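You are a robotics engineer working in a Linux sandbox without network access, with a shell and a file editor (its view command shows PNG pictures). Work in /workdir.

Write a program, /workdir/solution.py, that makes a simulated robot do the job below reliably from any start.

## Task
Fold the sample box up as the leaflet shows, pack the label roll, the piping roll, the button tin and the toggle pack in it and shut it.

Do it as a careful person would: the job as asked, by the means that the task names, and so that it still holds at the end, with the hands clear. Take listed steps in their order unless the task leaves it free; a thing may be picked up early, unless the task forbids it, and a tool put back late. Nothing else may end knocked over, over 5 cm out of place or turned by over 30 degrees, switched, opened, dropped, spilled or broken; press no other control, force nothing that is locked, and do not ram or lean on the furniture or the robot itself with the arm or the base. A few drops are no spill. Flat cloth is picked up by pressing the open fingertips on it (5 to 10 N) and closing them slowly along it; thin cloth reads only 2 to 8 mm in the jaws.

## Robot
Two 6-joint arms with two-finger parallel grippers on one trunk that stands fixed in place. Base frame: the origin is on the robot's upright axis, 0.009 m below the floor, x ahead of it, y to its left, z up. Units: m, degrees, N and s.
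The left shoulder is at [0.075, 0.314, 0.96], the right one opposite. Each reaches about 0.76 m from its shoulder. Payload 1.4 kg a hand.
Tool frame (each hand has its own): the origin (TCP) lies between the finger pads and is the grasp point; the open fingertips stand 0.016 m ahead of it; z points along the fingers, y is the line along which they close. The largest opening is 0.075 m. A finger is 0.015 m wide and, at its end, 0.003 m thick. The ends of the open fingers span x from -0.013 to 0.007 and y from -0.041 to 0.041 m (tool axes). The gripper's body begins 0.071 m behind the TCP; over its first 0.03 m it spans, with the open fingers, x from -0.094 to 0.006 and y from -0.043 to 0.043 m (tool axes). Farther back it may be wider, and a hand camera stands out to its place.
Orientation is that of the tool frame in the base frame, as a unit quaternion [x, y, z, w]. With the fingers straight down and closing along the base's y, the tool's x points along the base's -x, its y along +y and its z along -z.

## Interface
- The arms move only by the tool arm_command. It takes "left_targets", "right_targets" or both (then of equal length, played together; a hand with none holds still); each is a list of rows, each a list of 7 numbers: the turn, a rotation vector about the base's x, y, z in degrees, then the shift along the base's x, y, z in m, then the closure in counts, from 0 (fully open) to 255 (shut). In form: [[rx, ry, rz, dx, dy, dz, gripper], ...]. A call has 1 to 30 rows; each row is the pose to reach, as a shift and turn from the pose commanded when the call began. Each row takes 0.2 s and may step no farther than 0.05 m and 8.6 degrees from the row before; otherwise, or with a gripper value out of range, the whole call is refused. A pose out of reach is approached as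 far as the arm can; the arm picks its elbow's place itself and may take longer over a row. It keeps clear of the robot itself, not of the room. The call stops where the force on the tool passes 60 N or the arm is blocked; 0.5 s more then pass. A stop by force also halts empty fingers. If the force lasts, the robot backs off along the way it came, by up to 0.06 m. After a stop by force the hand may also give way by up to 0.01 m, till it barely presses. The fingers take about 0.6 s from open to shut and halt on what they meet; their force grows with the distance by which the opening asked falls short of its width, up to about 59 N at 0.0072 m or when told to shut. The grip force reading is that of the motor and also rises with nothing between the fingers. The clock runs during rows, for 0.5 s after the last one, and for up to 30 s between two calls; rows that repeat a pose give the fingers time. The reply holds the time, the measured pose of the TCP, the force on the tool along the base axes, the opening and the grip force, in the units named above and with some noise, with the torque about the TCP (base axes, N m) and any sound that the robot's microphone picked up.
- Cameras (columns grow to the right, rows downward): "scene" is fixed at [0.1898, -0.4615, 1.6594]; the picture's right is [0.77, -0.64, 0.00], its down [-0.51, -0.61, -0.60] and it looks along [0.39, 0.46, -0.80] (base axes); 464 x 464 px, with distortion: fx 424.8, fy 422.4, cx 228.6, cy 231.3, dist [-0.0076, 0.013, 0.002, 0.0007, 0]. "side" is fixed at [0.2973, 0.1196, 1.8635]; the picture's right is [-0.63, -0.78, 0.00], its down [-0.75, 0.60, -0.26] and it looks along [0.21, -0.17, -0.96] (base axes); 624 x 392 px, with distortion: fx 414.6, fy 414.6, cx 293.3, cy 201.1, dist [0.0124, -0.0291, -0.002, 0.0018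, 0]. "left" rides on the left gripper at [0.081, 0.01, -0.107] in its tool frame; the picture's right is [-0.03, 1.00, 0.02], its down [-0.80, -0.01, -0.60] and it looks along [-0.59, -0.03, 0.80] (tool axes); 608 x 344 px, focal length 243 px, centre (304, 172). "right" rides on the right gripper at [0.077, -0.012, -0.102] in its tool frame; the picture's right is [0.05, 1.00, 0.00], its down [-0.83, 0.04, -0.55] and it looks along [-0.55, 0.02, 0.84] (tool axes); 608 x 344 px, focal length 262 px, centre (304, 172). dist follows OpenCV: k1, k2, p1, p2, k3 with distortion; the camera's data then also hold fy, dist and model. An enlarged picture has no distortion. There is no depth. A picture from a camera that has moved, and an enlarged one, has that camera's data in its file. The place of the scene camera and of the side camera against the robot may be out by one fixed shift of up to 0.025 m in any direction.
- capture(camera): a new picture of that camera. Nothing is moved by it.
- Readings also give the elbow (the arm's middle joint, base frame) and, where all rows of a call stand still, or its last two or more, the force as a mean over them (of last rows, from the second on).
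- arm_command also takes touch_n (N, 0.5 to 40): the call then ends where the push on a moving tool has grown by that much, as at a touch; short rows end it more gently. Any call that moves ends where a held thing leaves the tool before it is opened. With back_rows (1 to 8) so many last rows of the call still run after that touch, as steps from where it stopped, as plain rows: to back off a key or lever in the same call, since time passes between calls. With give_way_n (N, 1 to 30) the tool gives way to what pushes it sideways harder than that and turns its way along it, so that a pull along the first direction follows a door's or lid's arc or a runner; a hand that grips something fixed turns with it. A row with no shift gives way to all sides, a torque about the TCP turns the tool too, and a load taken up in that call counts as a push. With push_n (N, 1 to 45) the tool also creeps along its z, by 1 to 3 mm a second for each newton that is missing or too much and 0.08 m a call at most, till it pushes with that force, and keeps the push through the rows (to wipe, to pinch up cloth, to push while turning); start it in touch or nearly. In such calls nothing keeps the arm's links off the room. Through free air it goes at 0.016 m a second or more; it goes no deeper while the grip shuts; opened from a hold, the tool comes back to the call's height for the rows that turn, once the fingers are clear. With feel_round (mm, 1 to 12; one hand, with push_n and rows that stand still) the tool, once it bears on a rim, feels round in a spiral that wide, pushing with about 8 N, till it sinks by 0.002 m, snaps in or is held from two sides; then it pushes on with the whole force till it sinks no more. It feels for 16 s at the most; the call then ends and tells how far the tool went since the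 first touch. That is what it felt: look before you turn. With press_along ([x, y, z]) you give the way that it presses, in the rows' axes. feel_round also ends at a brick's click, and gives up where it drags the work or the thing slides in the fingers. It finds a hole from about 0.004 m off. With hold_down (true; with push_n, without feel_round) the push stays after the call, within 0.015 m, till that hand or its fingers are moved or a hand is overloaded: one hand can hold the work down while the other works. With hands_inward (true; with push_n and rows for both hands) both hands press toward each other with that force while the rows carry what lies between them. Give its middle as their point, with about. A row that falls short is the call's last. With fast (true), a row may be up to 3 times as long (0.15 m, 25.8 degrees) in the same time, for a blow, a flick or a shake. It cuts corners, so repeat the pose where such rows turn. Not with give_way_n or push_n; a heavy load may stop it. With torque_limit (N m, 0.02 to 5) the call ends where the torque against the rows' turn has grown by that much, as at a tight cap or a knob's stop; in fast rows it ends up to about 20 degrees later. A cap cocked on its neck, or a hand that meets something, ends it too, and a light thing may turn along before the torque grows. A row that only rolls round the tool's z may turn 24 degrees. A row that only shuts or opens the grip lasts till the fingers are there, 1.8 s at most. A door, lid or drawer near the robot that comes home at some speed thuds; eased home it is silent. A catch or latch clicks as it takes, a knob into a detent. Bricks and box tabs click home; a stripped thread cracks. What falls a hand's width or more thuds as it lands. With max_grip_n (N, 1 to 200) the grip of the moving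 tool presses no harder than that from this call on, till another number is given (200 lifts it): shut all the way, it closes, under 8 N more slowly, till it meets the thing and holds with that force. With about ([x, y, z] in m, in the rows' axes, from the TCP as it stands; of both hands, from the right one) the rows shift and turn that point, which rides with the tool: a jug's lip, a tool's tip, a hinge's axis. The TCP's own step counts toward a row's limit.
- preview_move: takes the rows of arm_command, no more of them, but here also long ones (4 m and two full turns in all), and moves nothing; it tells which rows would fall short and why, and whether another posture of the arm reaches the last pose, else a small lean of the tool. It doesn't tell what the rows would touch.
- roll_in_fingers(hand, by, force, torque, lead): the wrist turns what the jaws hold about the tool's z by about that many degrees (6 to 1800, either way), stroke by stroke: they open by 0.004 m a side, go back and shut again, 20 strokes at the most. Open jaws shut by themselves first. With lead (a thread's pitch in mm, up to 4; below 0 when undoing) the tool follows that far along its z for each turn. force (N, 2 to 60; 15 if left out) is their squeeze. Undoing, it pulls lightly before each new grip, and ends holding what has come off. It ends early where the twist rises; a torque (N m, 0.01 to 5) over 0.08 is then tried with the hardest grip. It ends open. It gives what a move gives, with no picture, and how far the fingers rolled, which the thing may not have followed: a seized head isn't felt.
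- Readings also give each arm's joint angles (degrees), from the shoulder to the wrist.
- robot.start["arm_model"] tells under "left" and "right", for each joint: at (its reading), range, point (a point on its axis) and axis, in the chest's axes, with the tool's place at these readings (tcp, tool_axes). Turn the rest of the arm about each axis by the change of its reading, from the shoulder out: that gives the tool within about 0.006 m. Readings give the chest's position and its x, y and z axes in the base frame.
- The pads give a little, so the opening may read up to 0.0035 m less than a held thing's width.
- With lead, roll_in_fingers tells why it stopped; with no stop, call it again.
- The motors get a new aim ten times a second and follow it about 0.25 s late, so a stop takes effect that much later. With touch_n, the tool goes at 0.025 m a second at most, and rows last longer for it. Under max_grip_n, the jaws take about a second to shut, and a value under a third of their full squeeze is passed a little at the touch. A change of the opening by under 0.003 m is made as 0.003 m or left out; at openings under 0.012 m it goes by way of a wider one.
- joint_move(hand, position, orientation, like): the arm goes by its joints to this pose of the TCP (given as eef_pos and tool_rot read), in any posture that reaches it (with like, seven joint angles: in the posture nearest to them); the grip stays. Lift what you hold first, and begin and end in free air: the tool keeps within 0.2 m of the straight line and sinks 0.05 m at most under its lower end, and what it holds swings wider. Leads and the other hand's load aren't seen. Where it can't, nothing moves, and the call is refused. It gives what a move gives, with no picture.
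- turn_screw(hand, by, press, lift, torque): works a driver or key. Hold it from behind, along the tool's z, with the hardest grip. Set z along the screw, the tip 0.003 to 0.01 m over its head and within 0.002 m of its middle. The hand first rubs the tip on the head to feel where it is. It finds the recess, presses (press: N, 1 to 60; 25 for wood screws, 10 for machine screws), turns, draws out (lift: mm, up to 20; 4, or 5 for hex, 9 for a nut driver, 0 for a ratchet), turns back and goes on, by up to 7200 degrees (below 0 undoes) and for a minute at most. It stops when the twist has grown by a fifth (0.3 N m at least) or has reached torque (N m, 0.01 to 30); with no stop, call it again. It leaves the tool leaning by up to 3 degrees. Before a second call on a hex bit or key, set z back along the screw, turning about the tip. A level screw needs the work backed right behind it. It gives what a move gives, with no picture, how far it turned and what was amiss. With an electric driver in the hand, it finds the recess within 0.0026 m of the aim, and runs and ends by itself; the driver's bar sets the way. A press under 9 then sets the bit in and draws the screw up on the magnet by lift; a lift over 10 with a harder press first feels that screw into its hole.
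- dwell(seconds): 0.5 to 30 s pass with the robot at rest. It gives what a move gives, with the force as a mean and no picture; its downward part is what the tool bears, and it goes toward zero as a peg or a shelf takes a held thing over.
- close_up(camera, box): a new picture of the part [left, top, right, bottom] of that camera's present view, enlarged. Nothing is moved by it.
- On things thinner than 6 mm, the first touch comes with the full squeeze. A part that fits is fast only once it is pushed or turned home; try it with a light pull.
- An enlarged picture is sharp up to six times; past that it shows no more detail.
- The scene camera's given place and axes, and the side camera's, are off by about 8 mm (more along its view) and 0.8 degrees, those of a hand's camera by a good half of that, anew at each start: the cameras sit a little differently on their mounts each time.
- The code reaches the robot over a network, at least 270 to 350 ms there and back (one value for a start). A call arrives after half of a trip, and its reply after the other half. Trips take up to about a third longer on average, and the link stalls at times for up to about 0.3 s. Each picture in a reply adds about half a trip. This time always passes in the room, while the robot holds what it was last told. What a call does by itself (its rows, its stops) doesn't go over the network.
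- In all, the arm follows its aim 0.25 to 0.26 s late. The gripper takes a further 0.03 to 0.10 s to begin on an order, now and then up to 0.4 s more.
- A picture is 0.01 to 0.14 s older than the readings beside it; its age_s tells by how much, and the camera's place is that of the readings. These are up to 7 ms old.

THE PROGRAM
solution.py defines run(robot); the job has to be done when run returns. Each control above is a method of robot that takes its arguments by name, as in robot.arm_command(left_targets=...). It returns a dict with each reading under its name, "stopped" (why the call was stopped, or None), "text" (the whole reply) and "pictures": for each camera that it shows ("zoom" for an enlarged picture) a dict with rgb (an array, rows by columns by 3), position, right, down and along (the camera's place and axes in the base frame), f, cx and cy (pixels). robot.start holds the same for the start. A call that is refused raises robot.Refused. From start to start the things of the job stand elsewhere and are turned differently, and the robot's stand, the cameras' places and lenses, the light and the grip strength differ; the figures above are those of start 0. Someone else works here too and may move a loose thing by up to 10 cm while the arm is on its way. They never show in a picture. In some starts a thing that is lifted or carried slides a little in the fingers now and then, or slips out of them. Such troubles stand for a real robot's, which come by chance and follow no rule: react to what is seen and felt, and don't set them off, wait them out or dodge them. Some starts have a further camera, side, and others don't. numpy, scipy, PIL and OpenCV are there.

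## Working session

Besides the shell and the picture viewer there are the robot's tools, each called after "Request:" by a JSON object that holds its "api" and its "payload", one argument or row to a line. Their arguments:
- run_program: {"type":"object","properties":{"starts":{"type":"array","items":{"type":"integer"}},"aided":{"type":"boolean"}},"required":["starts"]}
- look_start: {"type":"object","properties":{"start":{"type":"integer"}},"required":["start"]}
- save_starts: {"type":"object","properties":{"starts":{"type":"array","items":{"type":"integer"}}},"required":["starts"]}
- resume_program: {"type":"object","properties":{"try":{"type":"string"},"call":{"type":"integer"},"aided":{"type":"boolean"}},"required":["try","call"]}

Start 0 reads:
clock: 0.0
left_eef_pos: [0.2292, 0.4978, 1.0098]
left_tool_rot: [-0.003, 1.0, 0.005, -0.003]
left_contact_force: [0.9, 0.3, 0.0]
left_wrist_torque: [0.0, 0.01, -0.03]
left_finger_gap: 0.0751
left_finger_force: 0.0
left_joint angles: [-42.6, 4.2, 0.0, 93.5, 82.1, 90.6, -42.1]
left_elbow: [0.089, 0.3269, 1.223]
right_eef_pos: [0.2911, -0.4216, 0.9575]
right_tool_rot: [0.006, 1.0, -0.001, 0.0]
right_contact_force: [-0.3, -1.3, 0.1]
right_wrist_torque: [0.0, -0.02, -0.02]
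right_finger_gap: 0.0751
right_finger_force: 0.1
right_joint angles: [-23.9, 6.5, 0.0, 102.8, 70.7, 90.1, -23.2]
right_elbow: [0.106, -0.3201, 1.2219]
chest position: [0.0, -0.0001, 0.96]
chest axes: [[1.0, -0.0003, 0.0], [0.0003, 1.0, 0.0], [0.0, 0.0, 1.0]]
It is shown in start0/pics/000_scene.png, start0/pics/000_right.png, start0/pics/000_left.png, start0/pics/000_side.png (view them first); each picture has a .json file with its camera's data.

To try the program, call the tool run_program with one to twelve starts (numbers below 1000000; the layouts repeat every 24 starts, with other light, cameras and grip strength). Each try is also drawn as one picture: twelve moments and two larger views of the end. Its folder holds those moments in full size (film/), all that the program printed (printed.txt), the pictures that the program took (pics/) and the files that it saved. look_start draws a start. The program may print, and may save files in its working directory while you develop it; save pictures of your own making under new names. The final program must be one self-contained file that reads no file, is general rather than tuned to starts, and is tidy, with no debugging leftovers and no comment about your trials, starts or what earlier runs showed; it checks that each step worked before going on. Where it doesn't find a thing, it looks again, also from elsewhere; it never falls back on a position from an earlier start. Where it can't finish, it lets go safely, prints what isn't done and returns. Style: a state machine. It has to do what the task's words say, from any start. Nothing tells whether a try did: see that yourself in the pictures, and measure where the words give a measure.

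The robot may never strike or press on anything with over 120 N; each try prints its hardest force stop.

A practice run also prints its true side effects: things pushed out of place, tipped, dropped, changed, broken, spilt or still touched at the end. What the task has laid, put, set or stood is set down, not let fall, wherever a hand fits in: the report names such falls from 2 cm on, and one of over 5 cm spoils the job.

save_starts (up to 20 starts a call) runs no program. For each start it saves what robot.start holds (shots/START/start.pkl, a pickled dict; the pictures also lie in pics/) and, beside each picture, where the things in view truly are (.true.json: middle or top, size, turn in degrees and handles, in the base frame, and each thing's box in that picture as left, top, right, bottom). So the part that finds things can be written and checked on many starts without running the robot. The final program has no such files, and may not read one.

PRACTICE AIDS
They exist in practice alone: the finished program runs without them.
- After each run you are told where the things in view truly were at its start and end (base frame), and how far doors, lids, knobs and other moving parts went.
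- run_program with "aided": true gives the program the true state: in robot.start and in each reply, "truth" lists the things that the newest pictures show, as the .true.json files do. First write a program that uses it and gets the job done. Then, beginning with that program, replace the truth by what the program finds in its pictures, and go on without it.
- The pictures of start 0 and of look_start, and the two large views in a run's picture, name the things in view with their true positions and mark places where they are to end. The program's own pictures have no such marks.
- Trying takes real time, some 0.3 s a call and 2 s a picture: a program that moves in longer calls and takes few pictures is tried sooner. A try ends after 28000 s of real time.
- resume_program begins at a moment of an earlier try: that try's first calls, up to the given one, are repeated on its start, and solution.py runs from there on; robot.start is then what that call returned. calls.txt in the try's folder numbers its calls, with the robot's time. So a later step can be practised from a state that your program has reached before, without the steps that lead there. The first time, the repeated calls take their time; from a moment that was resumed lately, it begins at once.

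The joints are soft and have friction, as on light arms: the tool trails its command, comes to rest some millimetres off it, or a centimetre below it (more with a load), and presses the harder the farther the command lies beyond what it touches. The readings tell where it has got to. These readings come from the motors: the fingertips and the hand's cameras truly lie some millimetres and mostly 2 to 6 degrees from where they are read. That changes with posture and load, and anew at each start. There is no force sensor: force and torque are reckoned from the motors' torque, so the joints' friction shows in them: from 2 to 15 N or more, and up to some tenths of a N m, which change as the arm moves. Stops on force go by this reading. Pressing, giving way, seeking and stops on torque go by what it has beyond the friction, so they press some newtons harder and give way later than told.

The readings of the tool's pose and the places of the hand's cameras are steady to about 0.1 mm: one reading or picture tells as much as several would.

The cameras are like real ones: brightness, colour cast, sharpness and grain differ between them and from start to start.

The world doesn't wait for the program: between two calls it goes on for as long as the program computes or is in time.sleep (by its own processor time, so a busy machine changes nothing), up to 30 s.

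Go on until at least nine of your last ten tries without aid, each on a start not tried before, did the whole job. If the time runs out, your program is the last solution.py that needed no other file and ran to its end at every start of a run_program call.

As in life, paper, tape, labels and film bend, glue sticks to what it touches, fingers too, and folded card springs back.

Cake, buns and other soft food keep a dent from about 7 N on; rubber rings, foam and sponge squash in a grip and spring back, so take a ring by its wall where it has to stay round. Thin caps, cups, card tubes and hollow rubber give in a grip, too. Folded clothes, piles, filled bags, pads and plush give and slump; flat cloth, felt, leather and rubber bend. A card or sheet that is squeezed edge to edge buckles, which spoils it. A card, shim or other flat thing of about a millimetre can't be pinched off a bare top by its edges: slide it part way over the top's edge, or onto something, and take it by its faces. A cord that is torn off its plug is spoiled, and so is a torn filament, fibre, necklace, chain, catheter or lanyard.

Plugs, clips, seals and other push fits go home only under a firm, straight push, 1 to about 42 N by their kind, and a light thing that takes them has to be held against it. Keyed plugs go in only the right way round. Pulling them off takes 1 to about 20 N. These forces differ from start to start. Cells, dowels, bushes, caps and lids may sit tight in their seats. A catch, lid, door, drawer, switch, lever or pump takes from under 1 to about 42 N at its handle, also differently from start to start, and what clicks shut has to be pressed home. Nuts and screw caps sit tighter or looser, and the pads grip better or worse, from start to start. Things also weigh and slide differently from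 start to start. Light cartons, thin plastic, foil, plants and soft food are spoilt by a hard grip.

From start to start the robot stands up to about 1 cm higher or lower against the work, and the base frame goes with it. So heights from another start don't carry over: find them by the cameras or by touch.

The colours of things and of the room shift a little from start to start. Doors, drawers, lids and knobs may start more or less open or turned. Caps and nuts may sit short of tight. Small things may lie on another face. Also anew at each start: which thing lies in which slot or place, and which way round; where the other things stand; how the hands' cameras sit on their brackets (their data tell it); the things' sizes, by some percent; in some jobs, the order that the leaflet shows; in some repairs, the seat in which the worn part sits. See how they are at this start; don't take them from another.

```bash
cd /workdir && ls -laR . | head -50 && cat start0/pics/*.json
```

```text
.:
total 16
drwxr-xr-x  4 agent agent 4096 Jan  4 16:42 .
drwxr-xr-x 22 root  root  4096 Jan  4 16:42 ..
drwxr-xr-x  2 agent agent 4096 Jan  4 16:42 pics
drwxr-xr-x  3 agent agent 4096 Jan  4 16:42 start0

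./pics:
total 8
drwxr-xr-x 2 agent agent 4096 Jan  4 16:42 .
drwxr-xr-x 4 agent agent 4096 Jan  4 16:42 ..

./start0:
total 12
drwxr-xr-x 3 agent agent 4096 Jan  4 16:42 .
drwxr-xr-x 4 agent agent 4096 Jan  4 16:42 ..
drwxr-xr-x 2 agent agent 4096 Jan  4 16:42 pics

./start0/pics:
total 1236
drwxr-xr-x 2 agent agent   4096 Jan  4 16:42 .
drwxr-xr-x 3 agent agent   4096 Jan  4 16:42 ..
-rw-r--r-- 1 agent agent    199 Jan  1  1970 000_left.json
-rw-r--r-- 1 agent agent 309584 Jan  1  1970 000_left.png
-rw-r--r-- 1 agent agent    200 Jan  1  1970 000_right.json
-rw-r--r-- 1 agent agent 265328 Jan  1  1970 000_right.png
-rw-r--r-- 1 agent agent    273 Jan  1  1970 000_scene.json
-rw-r--r-- 1 agent agent 308572 Jan  1  1970 000_scene.png
-rw-r--r-- 1 agent agent    277 Jan  1  1970 000_side.json
-rw-r--r-- 1 agent agent 350929 Jan  1  1970 000_side.png
{"position": [0.1489, 0.5068, 1.1159], "right": [0.0194, 0.9998, -0.005], "down": [0.8061, -0.0127, 0.5916], "along": [0.5914, -0.0155, -0.8062], "f": 243.3, "cx": 304.0, "cy": 172.0, "age_s": 0.021}{"position": [0.2143, -0.4322, 1.0604], "right": [-0.0343, 0.9994, -0.0036], "down": [0.8349, 0.0305, 0.5497], "along": [0.5495, 0.0158, -0.8354], "f": 261.8, "cx": 304.0, "cy": 172.0, "age_s": 0.045}{"position": [0.1898, -0.4615, 1.6594], "right": [0.7661, -0.6427, 0.0], "down": [-0.5128, -0.6114, -0.6027], "along": [0.3873, 0.4617, -0.798], "f": 424.8, "cx": 228.6, "cy": 231.3, "fy": 422.4, "dist": [-0.0076, 0.013, 0.002, 0.0007, 0], "model": "radial", "age_s": 0.07}{"position": [0.2973, 0.1196, 1.8635], "right": [-0.6267, -0.7792, 0.0], "down": [-0.7517, 0.6046, -0.2634], "along": [0.2053, -0.1651, -0.9647], "f": 414.6, "cx": 293.3, "cy": 201.1, "fy": 414.6, "dist": [0.0124, -0.0291, -0.002, 0.0018, 0], "model": "radial", "age_s":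 0.106}
```

View /workdir/start0/pics/000_scene.png

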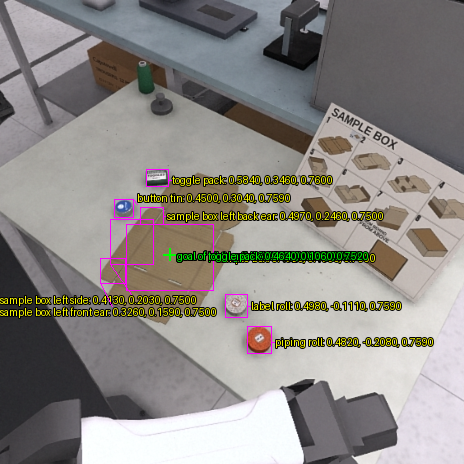

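View /workdir/start0/pics/000_side.png

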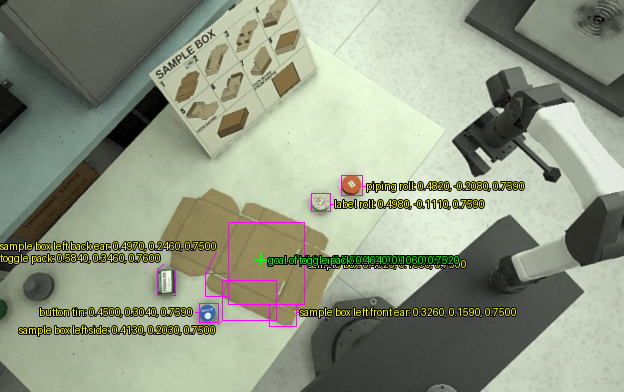

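View /workdir/start0/pics/000_left.png

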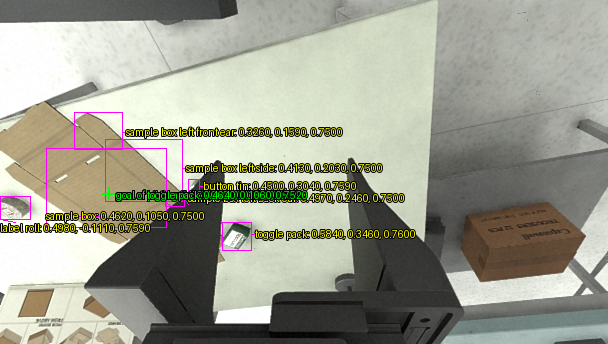

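View /workdir/start0/pics/000_right.png

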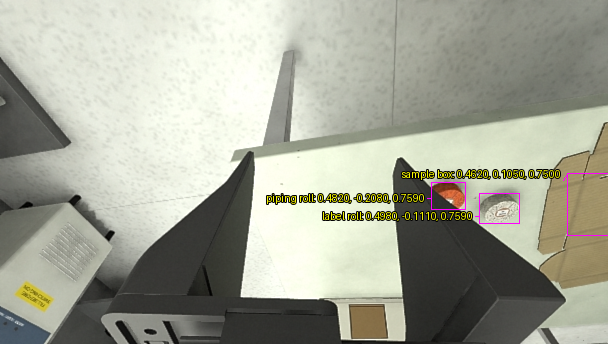

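Request:
{"api": "save_starts", "payload": {
  "starts": [0,1,2,3,4,5,6,7,8,9,10,11]
}}

```text
shots/0: start.pkl, pics/000_scene.true.json, pics/000_right.true.json, pics/000_left.true.json, pics/000_side.true.json
shots/1: start.pkl, pics/000_scene.true.json, pics/000_right.true.json, pics/000_left.true.json, pics/000_side.true.json
shots/2: start.pkl, pics/000_scene.true.json, pics/000_right.true.json, pics/000_left.true.json, pics/000_side.true.json
shots/3: start.pkl, pics/000_scene.true.json, pics/000_right.true.json, pics/000_left.true.json, pics/000_side.true.json
shots/4: start.pkl, pics/000_scene.true.json, pics/000_right.true.json, pics/000_left.true.json, pics/000_side.true.json
shots/5: start.pkl, pics/000_scene.true.json, pics/000_right.true.json, pics/000_left.true.json, pics/000_side.true.json
shots/6: start.pkl, pics/000_scene.true.json, pics/000_right.true.json, pics/000_left.true.json, pics/000_side.true.json
shots/7: start.pkl, pics/000_scene.true.json, pics/000_right.true.json, pics/000_left.true.json, pics/000_side.true.json
shots/8: start.pkl, pics/000_scene.true.json, pics/000_right.true.json, pics/000_left.true.json, pics/000_side.true.json
shots/9: start.pkl, pics/000_scene.true.json, pics/000_right.true.json, pics/000_left.true.json, pics/000_side.true.json
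shots/10: start.pkl, pics/000_scene.true.json, pics/000_right.true.json, pics/000_left.true.json, pics/000_side.true.json
shots/11: start.pkl, pics/000_scene.true.json, pics/000_right.true.json, pics/000_left.true.json, pics/000_side.true.json
```

```bash
cd /workdir && cat > solution.py <<'EOF'
from PIL import Image
import pickle
def run(robot):
    print(robot.start['text'])
    print({k:v for k,v in robot.start.items() if k not in('pictures','text')})
    def z(name,cam,box):
        r=robot.close_up(camera=cam,box=box)
        p=r['pictures']['zoom']
        print(name,p['rgb'].shape,{k:v for k,v in p.items() if k!='rgb'})
        Image.fromarray(p['rgb']).save(name+'.png')
        return r
    r=z('leaf','scene',[285,95,464,305])
    print(r['text'])
    z('leaf1','scene',[315,120,395,200])
    z('leaf2','scene',[384,145,464,225])
    z('leaf3','scene',[295,145,375,225])
    z('leaf4','scene',[365,185,455,275])
    z('leaf5','scene',[345,215,425,295])
    z('blank','side',[150,170,340,360])
    z('leafs','side',[140,0,320,165])
    z('leafs1','side',[155,35,235,115])
    z('leafs2','side',[220,0,300,70])
    z('leafs3','side',[180,65,260,145])
    z('leafs4','side',[240,25,320,105])
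EOF
nproc; free -g; python3 -c "import sys;print(sys.version)"; pip list 2>/dev/null | head -50
```

```text
2
               total        used        free      shared  buff/cache   available
Mem:               3           0           3           0           0           3
Swap:              0           0           0
3.13.15 (main, Aug  5 2026, 12:25:43) [GCC 15.3.0]
```

Request:
{"api": "run_program", "payload": {
  "starts": [0],
  "aided": true
}}

```text
start 0: the program ran to its end; ended at 7 s after 12 calls; force stops 0; side effects: none; picture: runs/002_start0/film.png
truly, at the start (base frame, m): sample box middle [0.462, 0.105, 0.75], turned -63.0 degrees; label roll middle [0.498, -0.111, 0.759]; sample box inside top [0.464, 0.106, 0.752], turned -63.0 degrees; piping roll middle [0.482, -0.208, 0.759]; button tin middle [0.45, 0.304, 0.759], turned 62.0 degrees; toggle pack middle [0.584, 0.346, 0.76], turned -33.0 degrees; sample box left side middle [0.413, 0.203, 0.75], turned to 0.0 degrees (shut 90.0, open 0.0); sample box left front ear middle [0.326, 0.159, 0.75], turned to -0.0 degrees (shut 90.0, open 0.0); sample box left back ear middle [0.497, 0.246, 0.75], turned to 0.0 degrees (shut 90.0, open 0.0)
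truly, at the end (base frame, m): sample box middle [0.462, 0.105, 0.75], turned -63.0 degrees; label roll middle [0.498, -0.111, 0.759]; sample box inside top [0.464, 0.106, 0.752], turned -63.0 degrees; piping roll middle [0.482, -0.208, 0.759]; button tin middle [0.45, 0.304, 0.759], turned 62.0 degrees; toggle pack middle [0.584, 0.346, 0.76], turned -33.0 degrees; sample box left side middle [0.413, 0.203, 0.75], turned to 0.0 degrees (shut 90.0, open 0.0); sample box left front ear middle [0.326, 0.159, 0.75], turned to -0.0 degrees (shut 90.0, open 0.0); sample box left back ear middle [0.497, 0.246, 0.75], turned to 0.0 degrees (shut 90.0, open 0.0)
truly, parts that move: sample box left side turns from 90 (shut) to 0 (open) degrees: 0 at the start, 0 to 0 on the way, 0 at the end; sample box left front ear turns from 90 (shut) to 0 (open) degrees: -0 at the start, -0 to -0 on the way, -0 at the end; sample box left back ear turns from 90 (shut) to 0 (open) degrees: 0 at the start, 0 to 0 on the way, 0 at the end
), 'right': array([ 0.7661, -0.6427,  0.    ]), 'down': array([-0.5128, -0.6114, -0.6027]), 'along': array([ 0.3873,  0.4617, -0.798 ]), 'f': 2441.2, 'cx': -891.4, 'cy': 500.8, 'age_s': 0.122}
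leaf3 (464, 464, 3) {'position': array([ 0.1898, -0.4615,  1.6594]), 'right': array([ 0.7661, -0.6427,  0.    ]), 'down': array([-0.5128, -0.6114, -0.6027]), 'along': array([ 0.3873,  0.4617, -0.798 ]), 'f': 2443.7, 'cx': -380.6, 'cy': 500.4, 'age_s': 0.11}
leaf4 (464, 464, 3) {'position': array([ 0.1898, -0.4615,  1.6594]), 'right': array([ 0.7661, -0.6427,  0.    ]), 'down': array([-0.5128, -0.6114, -0.6027]), 'along': array([ 0.3873,  0.4617, -0.798 ]), 'f': 2173.2, 'cx': -696.1, 'cy': 239.5, 'age_s': 0.108}
leaf5 (464, 464, 3) {'position': array([ 0.1898, -0.4615,  1.6594]), 'right': array([ 0.7661, -0.6427,  0.    ]), 'down': array([-0.5128, -0.6114, -0.6027]), 'along': array([ 0.3873,  0.4617, -0.798 ]), 'f': 2448.7, 'cx': -669.5, 'cy': 95.3, 'age_s': 0.106}
blank (388, 624, 3) {'position': array([0.2973, 0.1196, 1.8635]), 'right': array([-0.6267, -0.7792,  0.    ]), 'down': array([-0.7517,  0.6046, -0.2634]), 'along': array([ 0.2053, -0.1651, -0.9647]), 'f': 845.3, 'cx': 410.9, 'cy': 63.3, 'age_s': 0.073}
leafs (388, 624, 3) {'position': array([0.2973, 0.1196, 1.8635]), 'right': array([-0.6267, -0.7792,  0.    ]), 'down': array([-0.7517,  0.6046, -0.2634]), 'along': array([ 0.2053, -0.1651, -0.9647]), 'f': 978.3, 'cx': 461.5, 'cy': 473.2, 'age_s': 0.121}
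leafs1 (388, 624, 3) {'position': array([0.2973, 0.1196, 1.8635]), 'right': array([-0.6267, -0.7792,  0.    ]), 'down': array([-0.7517,  0.6046, -0.2634]), 'along': array([ 0.2053, -0.1651, -0.9647]), 'f': 2019.6, 'cx': 790.6, 'cy': 806.7, 'age_s': 0.119}
leafs2 (388, 624, 3) {'position': array([0.2973, 0.1196, 1.8635]), 'right': array([-0.6267, -0.7792,  0.    ]), 'down': array([-0.7517,  0.6046, -0.2634]), 'along': array([ 0.2053, -0.1651, -0.9647]), 'f': 2312.0, 'cx': 498.0, 'cy': 1117.0, 'age_s': 0.071}
leafs3 (388, 624, 3) {'position': array([0.2973, 0.1196, 1.8635]), 'right': array([-0.6267, -0.7792,  0.    ]), 'down': array([-0.7517,  0.6046, -0.2634]), 'along': array([ 0.2053, -0.1651, -0.9647]), 'f': 2019.6, 'cx': 669.1, 'cy': 661.0, 'age_s': 0.079}
leafs4 (388, 624, 3) {'position': array([0.2973, 0.1196, 1.8635]), 'right': array([-0.6267, -0.7792,  0.    ]), 'down': array([-0.7517,  0.6046, -0.2634]), 'along': array([ 0.2053, -0.1651, -0.9647]), 'f': 2023.9, 'cx': 377.2, 'cy': 856.4, 'age_s': 0.117}
```

```bash
cd /workdir && ls -R runs/002_start0 | head -80; cat runs/002_start0/printed.txt | cut -c1-6000 | head -60; cat shots/0/pics/000_scene.true.json
```

```text
runs/002_start0:
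blank.png
calls.txt
film
film.png
leaf.png
leaf1.png
leaf2.png
leaf3.png
leaf4.png
leaf5.png
leafs.png
leafs1.png
leafs2.png
leafs3.png
leafs4.png
pics
printed.txt
solution.py

runs/002_start0/film:
00_0s.png
01_0s.png
02_0s.png
03_5s.png
04_5s.png
05_5s.png
06_5s.png
07_5s.png
08_5s.png
09_7s.png
10_7s.png
11_7s.png

runs/002_start0/pics:
000_left.json
000_left.png
000_right.json
000_right.png
000_scene.json
000_scene.png
000_side.json
000_side.png
001_zoom.json
001_zoom.png
002_zoom.json
002_zoom.png
003_zoom.json
003_zoom.png
004_zoom.json
004_zoom.png
005_zoom.json
005_zoom.png
006_zoom.json
006_zoom.png
007_zoom.json
007_zoom.png
008_zoom.json
008_zoom.png
009_zoom.json
009_zoom.png
011_zoom.json
011_zoom.png
012_zoom.json
012_zoom.png
013_zoom.json
013_zoom.png
clock: 0.0
left_eef_pos: [0.2292, 0.4978, 1.0098]
left_tool_rot: [-0.003, 1.0, 0.005, -0.003]
left_contact_force: [0.9, 0.3, 0.0]
left_wrist_torque: [0.0, 0.01, -0.03]
left_finger_gap: 0.0751
left_finger_force: 0.0
left_joint angles: [-42.6, 4.2, 0.0, 93.5, 82.1, 90.6, -42.1]
left_elbow: [0.089, 0.3269, 1.223]
right_eef_pos: [0.2911, -0.4216, 0.9575]
right_tool_rot: [0.006, 1.0, -0.001, 0.0]
right_contact_force: [-0.3, -1.3, 0.1]
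right_wrist_torque: [0.0, -0.02, -0.02]
right_finger_gap: 0.0751
right_finger_force: 0.1
right_joint angles: [-23.9, 6.5, 0.0, 102.8, 70.7, 90.1, -23.2]
right_elbow: [0.106, -0.3201, 1.2219]
chest position: [0.0, -0.0001, 0.96]
chest axes: [[1.0, -0.0003, 0.0], [0.0003, 1.0, 0.0], [0.0, 0.0, 1.0]]
{'stopped': None, 'clock': 0.0, 'left_eef_pos': [0.2292, 0.4978, 1.0098], 'left_tool_rot': [-0.003, 1.0, 0.005, -0.003], 'left_contact_force': [0.9, 0.3, 0.0], 'left_wrist_torque': [0.0, 0.01, -0.03], 'left_finger_gap': 0.0751, 'left_finger_force': 0.0, 'left_joint angles': [-42.6, 4.2, 0.0, 93.5, 82.1, 90.6, -42.1], 'left_elbow': [0.089, 0.3269, 1.223], 'right_eef_pos': [0.2911, -0.4216, 0.9575], 'right_tool_rot': [0.006, 1.0, -0.001, 0.0], 'right_contact_force': [-0.3, -1.3, 0.1], 'right_wrist_torque': [0.0, -0.02, -0.02], 'right_finger_gap': 0.0751, 'right_finger_force': 0.1, 'right_joint angles': [-23.9, 6.5, 0.0, 102.8, 70.7, 90.1, -23.2], 'right_elbow': [0.106, -0.3201, 1.2219], 'chest position': [0.0, -0.0001, 0.96], 'chest axes': [[1.0, -0.0003, 0.0], [0.0003, 1.0, 0.0], [0.0, 0.0, 1.0]], 'truth': [{'name': 'sample box', 'centre': [0.462, 0.105, 0.75], 'size': [0.173, 0.143, 0.003], 'yaw': -63.0, 'tilt': 0, 'foot_top_z': [0.749, 0.752]}, {'name': 'label roll', 'centre': [0.498, -0.111, 0.759], 'corners': [[0.524, -0.115, 0.758], [0.518, -0.094, 0.758], [0.471, -0.107, 0.758], [0.477, -0.128, 0.758]], 'top_z': 0.768}, {'name': 'sample box inside', 'top': [0.464, 0.106, 0.752], 'size': [0.146, 0.106], 'yaw': -63.0}, {'name': 'piping roll', 'centre': [0.482, -0.208, 0.759], 'corners': [[0.495, -0.182, 0.759], [0.473, -0.181, 0.759], [0.468, -0.234, 0.759], [0.49, -0.236, 0.759]], 'top_z': 0.769}, {'name': 'button tin', 'centre': [0.45, 0.304, 0.759], 'size': [0.047, 0.047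, 0.022], 'yaw': 62.0, 'tilt': 0, 'foot_top_z': [0.749, 0.77]}, {'name': 'toggle pack', 'centre': [0.584, 0.346, 0.76], 'size': [0.06, 0.04, 0.022], 'yaw': -33.0, 'tilt': 0, 'foot_top_z': [0.749, 0.77]}, {'name': 'sample box left side', 'centre': [0.413, 0.203, 0.75], 'moves': 'turns', 'axis': [0.89, 0.45, 0.0], 'pivot': [0.423, 0.182, 0.75], 'now': 0.0, 'shut_open': [90.0, 0.0]}, {'name': 'sample box left front ear', 'centre': [0.326, 0.159, 0.75], 'handles': [[0.31, 0.14, 0.75]], 'moves': 'turns', 'axis': [-0.45, 0.89, 0.0], 'pivot': [0.352, 0.173, 0.75], 'now': -0.0, 'shut_open': [90.0, 0.0]}, {'name': 'sample box left back ear', 'centre': [0.497, 0.246, 0.75], 'handles': [[0.52, 0.246, 0.75]], 'moves': 'turns', 'axis': [0.45, -0.89, 0.0], 'pivot': [0.473, 0.234, 0.75], 'now': 0.0, 'shut_open': [90.0, 0.0]}], 'arm_model': {'left': {'at': [-42.59, 4.2, 0.0, 93.48, 82.14, 90.62, -42.12], 'range': [[-148.0, 173.0], [-88.0, 118.0], [0.0, 0.0], [2.0, 175.0], [-88.0, 88.0], [2.0, 178.0], [-118.0, 118.0]], 'point': [[0.06, 0.3, -0.0409], [0.0747, 0.3135, 0.0], [0.0747, 0.3135, 0.0], [0.089, 0.3266, 0.2633], [0.2737, 0.4963, 0.29], [0.3029, 0.5232, 0.2161], [0.2736, 0.4969, 0.1807]], 'axis': [[0.0, 0.0, -1.0], [-0.6767, 0.7363, 0.0], [0.0, 0.0, 0.0], [-0.6767, 0.7363, 0.0], [-0.6767, 0.7363, 0.0], [0.7363, 0.6767, 0.0032], [0.0049, -0.0101, 0.9999]], 'slides': [False, False, False, False, False, False, False], 'tcp': [0.229, 0.4978, 0.0499], 'tool_axes': [[-1.0, -0.0081, 0.0048], [-0.008, 0.9999, 0.0101], [-0.0049, 0.0101, -0.9999]]}, 'right': {'at': [-23.88, 6.54, 0.0, 102.76, 70.7, 90.09, -23.18], 'range': [[-148.0, 173.0], [-88.0, 118.0], [0.0, 0.0], [2.0, 175.0], [-88.0, 88.0], [2.0, 178.0], [-118.0, 118.0]], 'point': [[0.06, -0.3, -0.0409], [0.0783, -0.3081, 0.0], [0.0783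, -0.3081, 0.0], [0.1058, -0.3202, 0.2623], [0.3354, -0.4219, 0.2379], [0.3715, -0.4379, 0.1639], [0.3353, -0.4219, 0.1286]], 'axis': [[0.0, 0.0, 1.0], [0.4048, 0.9144, 0.0], [0.0, 0.0, 0.0], [0.4048, 0.9144, 0.0], [0.4048, 0.9144, 0.0], [-0.9144, 0.4048, 0.0], [-0.0007, -0.0015, -1.0]], 'slides': [False, False, False, False, False, False, False], 'tcp': [0.2913, -0.4216, -0.0023], 'tool_axes': [[-0.9999, 0.0122, 0.0007], [0.0122, 0.9999, -0.0015], [-0.0007, -0.0015, -1.0]]}}}
leaf (464, 464, 3) {'position': array([ 0.1898, -0.4615,  1.6594]), 'right': array([ 0.7661, -0.6427,  0.    ]), 'down': array([-0.5128, -0.6114, -0.6027]), 'along': array([ 0.3873,  0.4617, -0.798 ]), 'f': 931.5, 'cx': -55.8, 'cy': 301.7, 'age_s': 0.126}
2.19 times; it has an f, cx and cy of its own
leaf1 (464, 464, 3) {'position': array([ 0.1898, -0.4615,  1.6594]), 'right': array([ 0.7661, -0.6427,  0.    ]), 'down': array([-0.5128, -0.6114, -0.6027]), 'along': array([ 0.3873,  0.4617, -0.798 ]), 'f': 2441.2, 'cx': -495.1, 'cy': 645.1, 'age_s': 0.114}
leaf2 (464, 464, 3) {'position': array([ 0.1898, -0.4615,  1.6594]), 'right': array([ 0.7661, -0.6427,  0.    ]), 'down': array([-0.5128, -0.6114, -0.6027]), 'along': array([ 0.3873,  0.4617, -0.798 ]), 'f': 2441.2, 'cx': -891.4, 'cy': 500.8, 'age_s': 0.122}
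leaf3 (464, 464, 3) {'position': array([ 0.1898, -0.4615,  1.6594]), 'right': array([ 0.7661, -0.6427,  0.    ]), 'down': array([-0.5128, -0.6114, -0.6027]), 'along': array([ 0.3873,  0.4617, -0.798 ]), 'f': 2443.7, 'cx': -380.6, 'cy': 500.4, 'age_s': 0.11}
leaf4 (464, 464, 3) {'position': array([ 0.1898, -0.4615,  1.6594]), 'right': array([ 0.7661, -0.6427,  0.    ]), 'down': array([-0.5128, -0.6114, -0.6027]), 'along': array([ 0.3873,  0.4617, -0.798 ]), 'f': 2173.2, 'cx': -696.1, 'cy': 239.5, 'age_s': 0.108}
leaf5 (464, 464, 3) {'position': array([ 0.1898, -0.4615,  1.6594]), 'right': array([ 0.7661, -0.6427,  0.    ]), 'down': array([-0.5128, -0.6114, -0.6027]), 'along': array([ 0.3873,  0.4617, -0.798 ]), 'f': 2448.7, 'cx': -669.5, 'cy': 95.3, 'age_s': 0.106}
blank (388, 624, 3) {'position': array([0.2973, 0.1196, 1.8635]), 'right': array([-0.6267, -0.7792,  0.    ]), 'down': array([-0.7517,  0.6046, -0.2634]), 'along': array([ 0.2053, -0.1651, -0.9647]), 'f': 845.3, 'cx': 410.9, 'cy': 63.3, 'age_s': 0.073}
leafs (388, 624, 3) {'position': array([0.2973, 0.1196, 1.8635]), 'right': array([-0.6267, -0.7792,  0.    ]), 'down': array([-0.7517,  0.6046, -0.2634]), 'along': array([ 0.2053, -0.1651, -0.9647]), 'f': 978.3, 'cx': 461.5, 'cy': 473.2, 'age_s': 0.121}
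leafs1 (388, 624, 3) {'position': array([0.2973, 0.1196, 1.8635]), 'right': array([-0.6267, -0.7792,  0.    ]), 'down': array([-0.7517,  0.6046, -0.2634]), 'along': array([ 0.2053, -0.1651, -0.9647]), 'f': 2019.6, 'cx': 790.6, 'cy': 806.7, 'age_s': 0.119}
leafs2 (388, 624, 3) {'position': array([0.2973, 0.1196, 1.8635]), 'right': array([-0.6267, -0.7792,  0.    ]), 'down': array([-0.7517,  0.6046, -0.2634]), 'along': array([ 0.2053, -0.1651, -0.9647]), 'f': 2312.0, 'cx': 498.0, 'cy': 1117.0, 'age_s': 0.071}
leafs3 (388, 624, 3) {'position': array([0.2973, 0.1196, 1.8635]), 'right': array([-0.6267, -0.7792,  0.    ]), 'down': array([-0.7517,  0.6046, -0.2634]), 'along': array([ 0.2053, -0.1651, -0.9647]), 'f': 2019.6, 'cx': 669.1, 'cy': 661.0, 'age_s': 0.079}
leafs4 (388, 624, 3) {'position': array([0.2973, 0.1196, 1.8635]), 'right': array([-0.6267, -0.7792,  0.    ]), 'down': array([-0.7517,  0.6046, -0.2634]), 'along': array([ 0.2053, -0.1651, -0.9647]), 'f': 2023.9, 'cx': 377.2, 'cy': 856.4, 'age_s': 0.117}
{"time_s": 0.0, "things": [{"name": "sample box", "centre": [0.462, 0.105, 0.75], "size": [0.173, 0.143, 0.003], "yaw": -63.0, "tilt": 0, "foot_top_z": [0.749, 0.752], "box": [126, 224, 213, 290]}, {"name": "label roll", "centre": [0.498, -0.111, 0.759], "corners": [[0.524, -0.115, 0.758], [0.518, -0.094, 0.758], [0.471, -0.107, 0.758], [0.477, -0.128, 0.758]], "top_z": 0.768, "box": [225, 294, 247, 317]}, {"name": "sample box inside", "top": [0.464, 0.106, 0.752], "size": [0.146, 0.106], "yaw": -63.0}, {"name": "piping roll", "centre": [0.482, -0.208, 0.759], "corners": [[0.495, -0.182, 0.759], [0.473, -0.181, 0.759], [0.468, -0.234, 0.759], [0.49, -0.236, 0.759]], "top_z": 0.769, "box": [247, 326, 271, 353]}, {"name": "button tin", "centre": [0.45, 0.304, 0.759],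 "size": [0.047, 0.047, 0.022], "yaw": 62.0, "tilt": 0, "foot_top_z": [0.749, 0.77], "box": [114, 199, 133, 217]}, {"name": "toggle pack", "centre": [0.584, 0.346, 0.76], "size": [0.06, 0.04, 0.022], "yaw": -33.0, "tilt": 0, "foot_top_z": [0.749, 0.77], "box": [146, 169, 168, 186]}, {"name": "sample box left side", "centre": [0.413, 0.203, 0.75], "moves": "turns", "axis": [0.89, 0.45, 0.0], "pivot": [0.423, 0.182, 0.75], "now": 0.0, "shut_open": [90.0, 0.0], "box": [110, 219, 153, 264]}, {"name": "sample box left front ear", "centre": [0.326, 0.159, 0.75], "handles": [[0.31, 0.14, 0.75]], "moves": "turns", "axis": [-0.45, 0.89, 0.0], "pivot": [0.352, 0.173, 0.75], "now": -0.0, "shut_open": [90.0, 0.0], "box": [100, 258, 125, 283]}, {"name": "sample box left back ear", "centre": [0.497, 0.246, 0.75], "handles": [[0.52, 0.246, 0.75]], "moves": "turns", "axis": [0.45, -0.89, 0.0], "pivot": [0.473, 0.234, 0.75], "now": 0.0, "shut_open": [90.0, 0.0], "box": [140, 207, 163, 224]}]}
```

```bash
cd /workdir && mkdir -p v && cat > mont.py <<'EOF'
import sys
from PIL import Image
def mont(files,out,cols=3,scale=1.0):
    ims=[Image.open(f).convert('RGB') for f in files]
    ims=[i.resize((int(i.width*scale),int(i.height*scale)),Image.LANCZOS) for i in ims]
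    w=max(i.width for i in ims);h=max(i.height for i in ims)
    rows=(len(ims)+cols-1)//cols
    M=Image.new('RGB',(w*cols,h*rows))
    for k,i in enumerate(ims): M.paste(i,((k%cols)*w,(k//cols)*h))
    M.save(out)
if __name__=='__main__':
    mont(sys.argv[4:],sys.argv[1],int(sys.argv[2]),float(sys.argv[3]))
EOF
cd runs/002_start0; python3 ../../mont.py ../../v/a.png 3 1 leaf.png leaf1.png leaf2.png leaf3.png leaf4.png leaf5.png; python3 ../../mont.py ../../v/b.png 2 1.2 leafs.png leafs1.png leafs2.png leafs3.png leafs4.png blank.png
```

```text
(no output)
```

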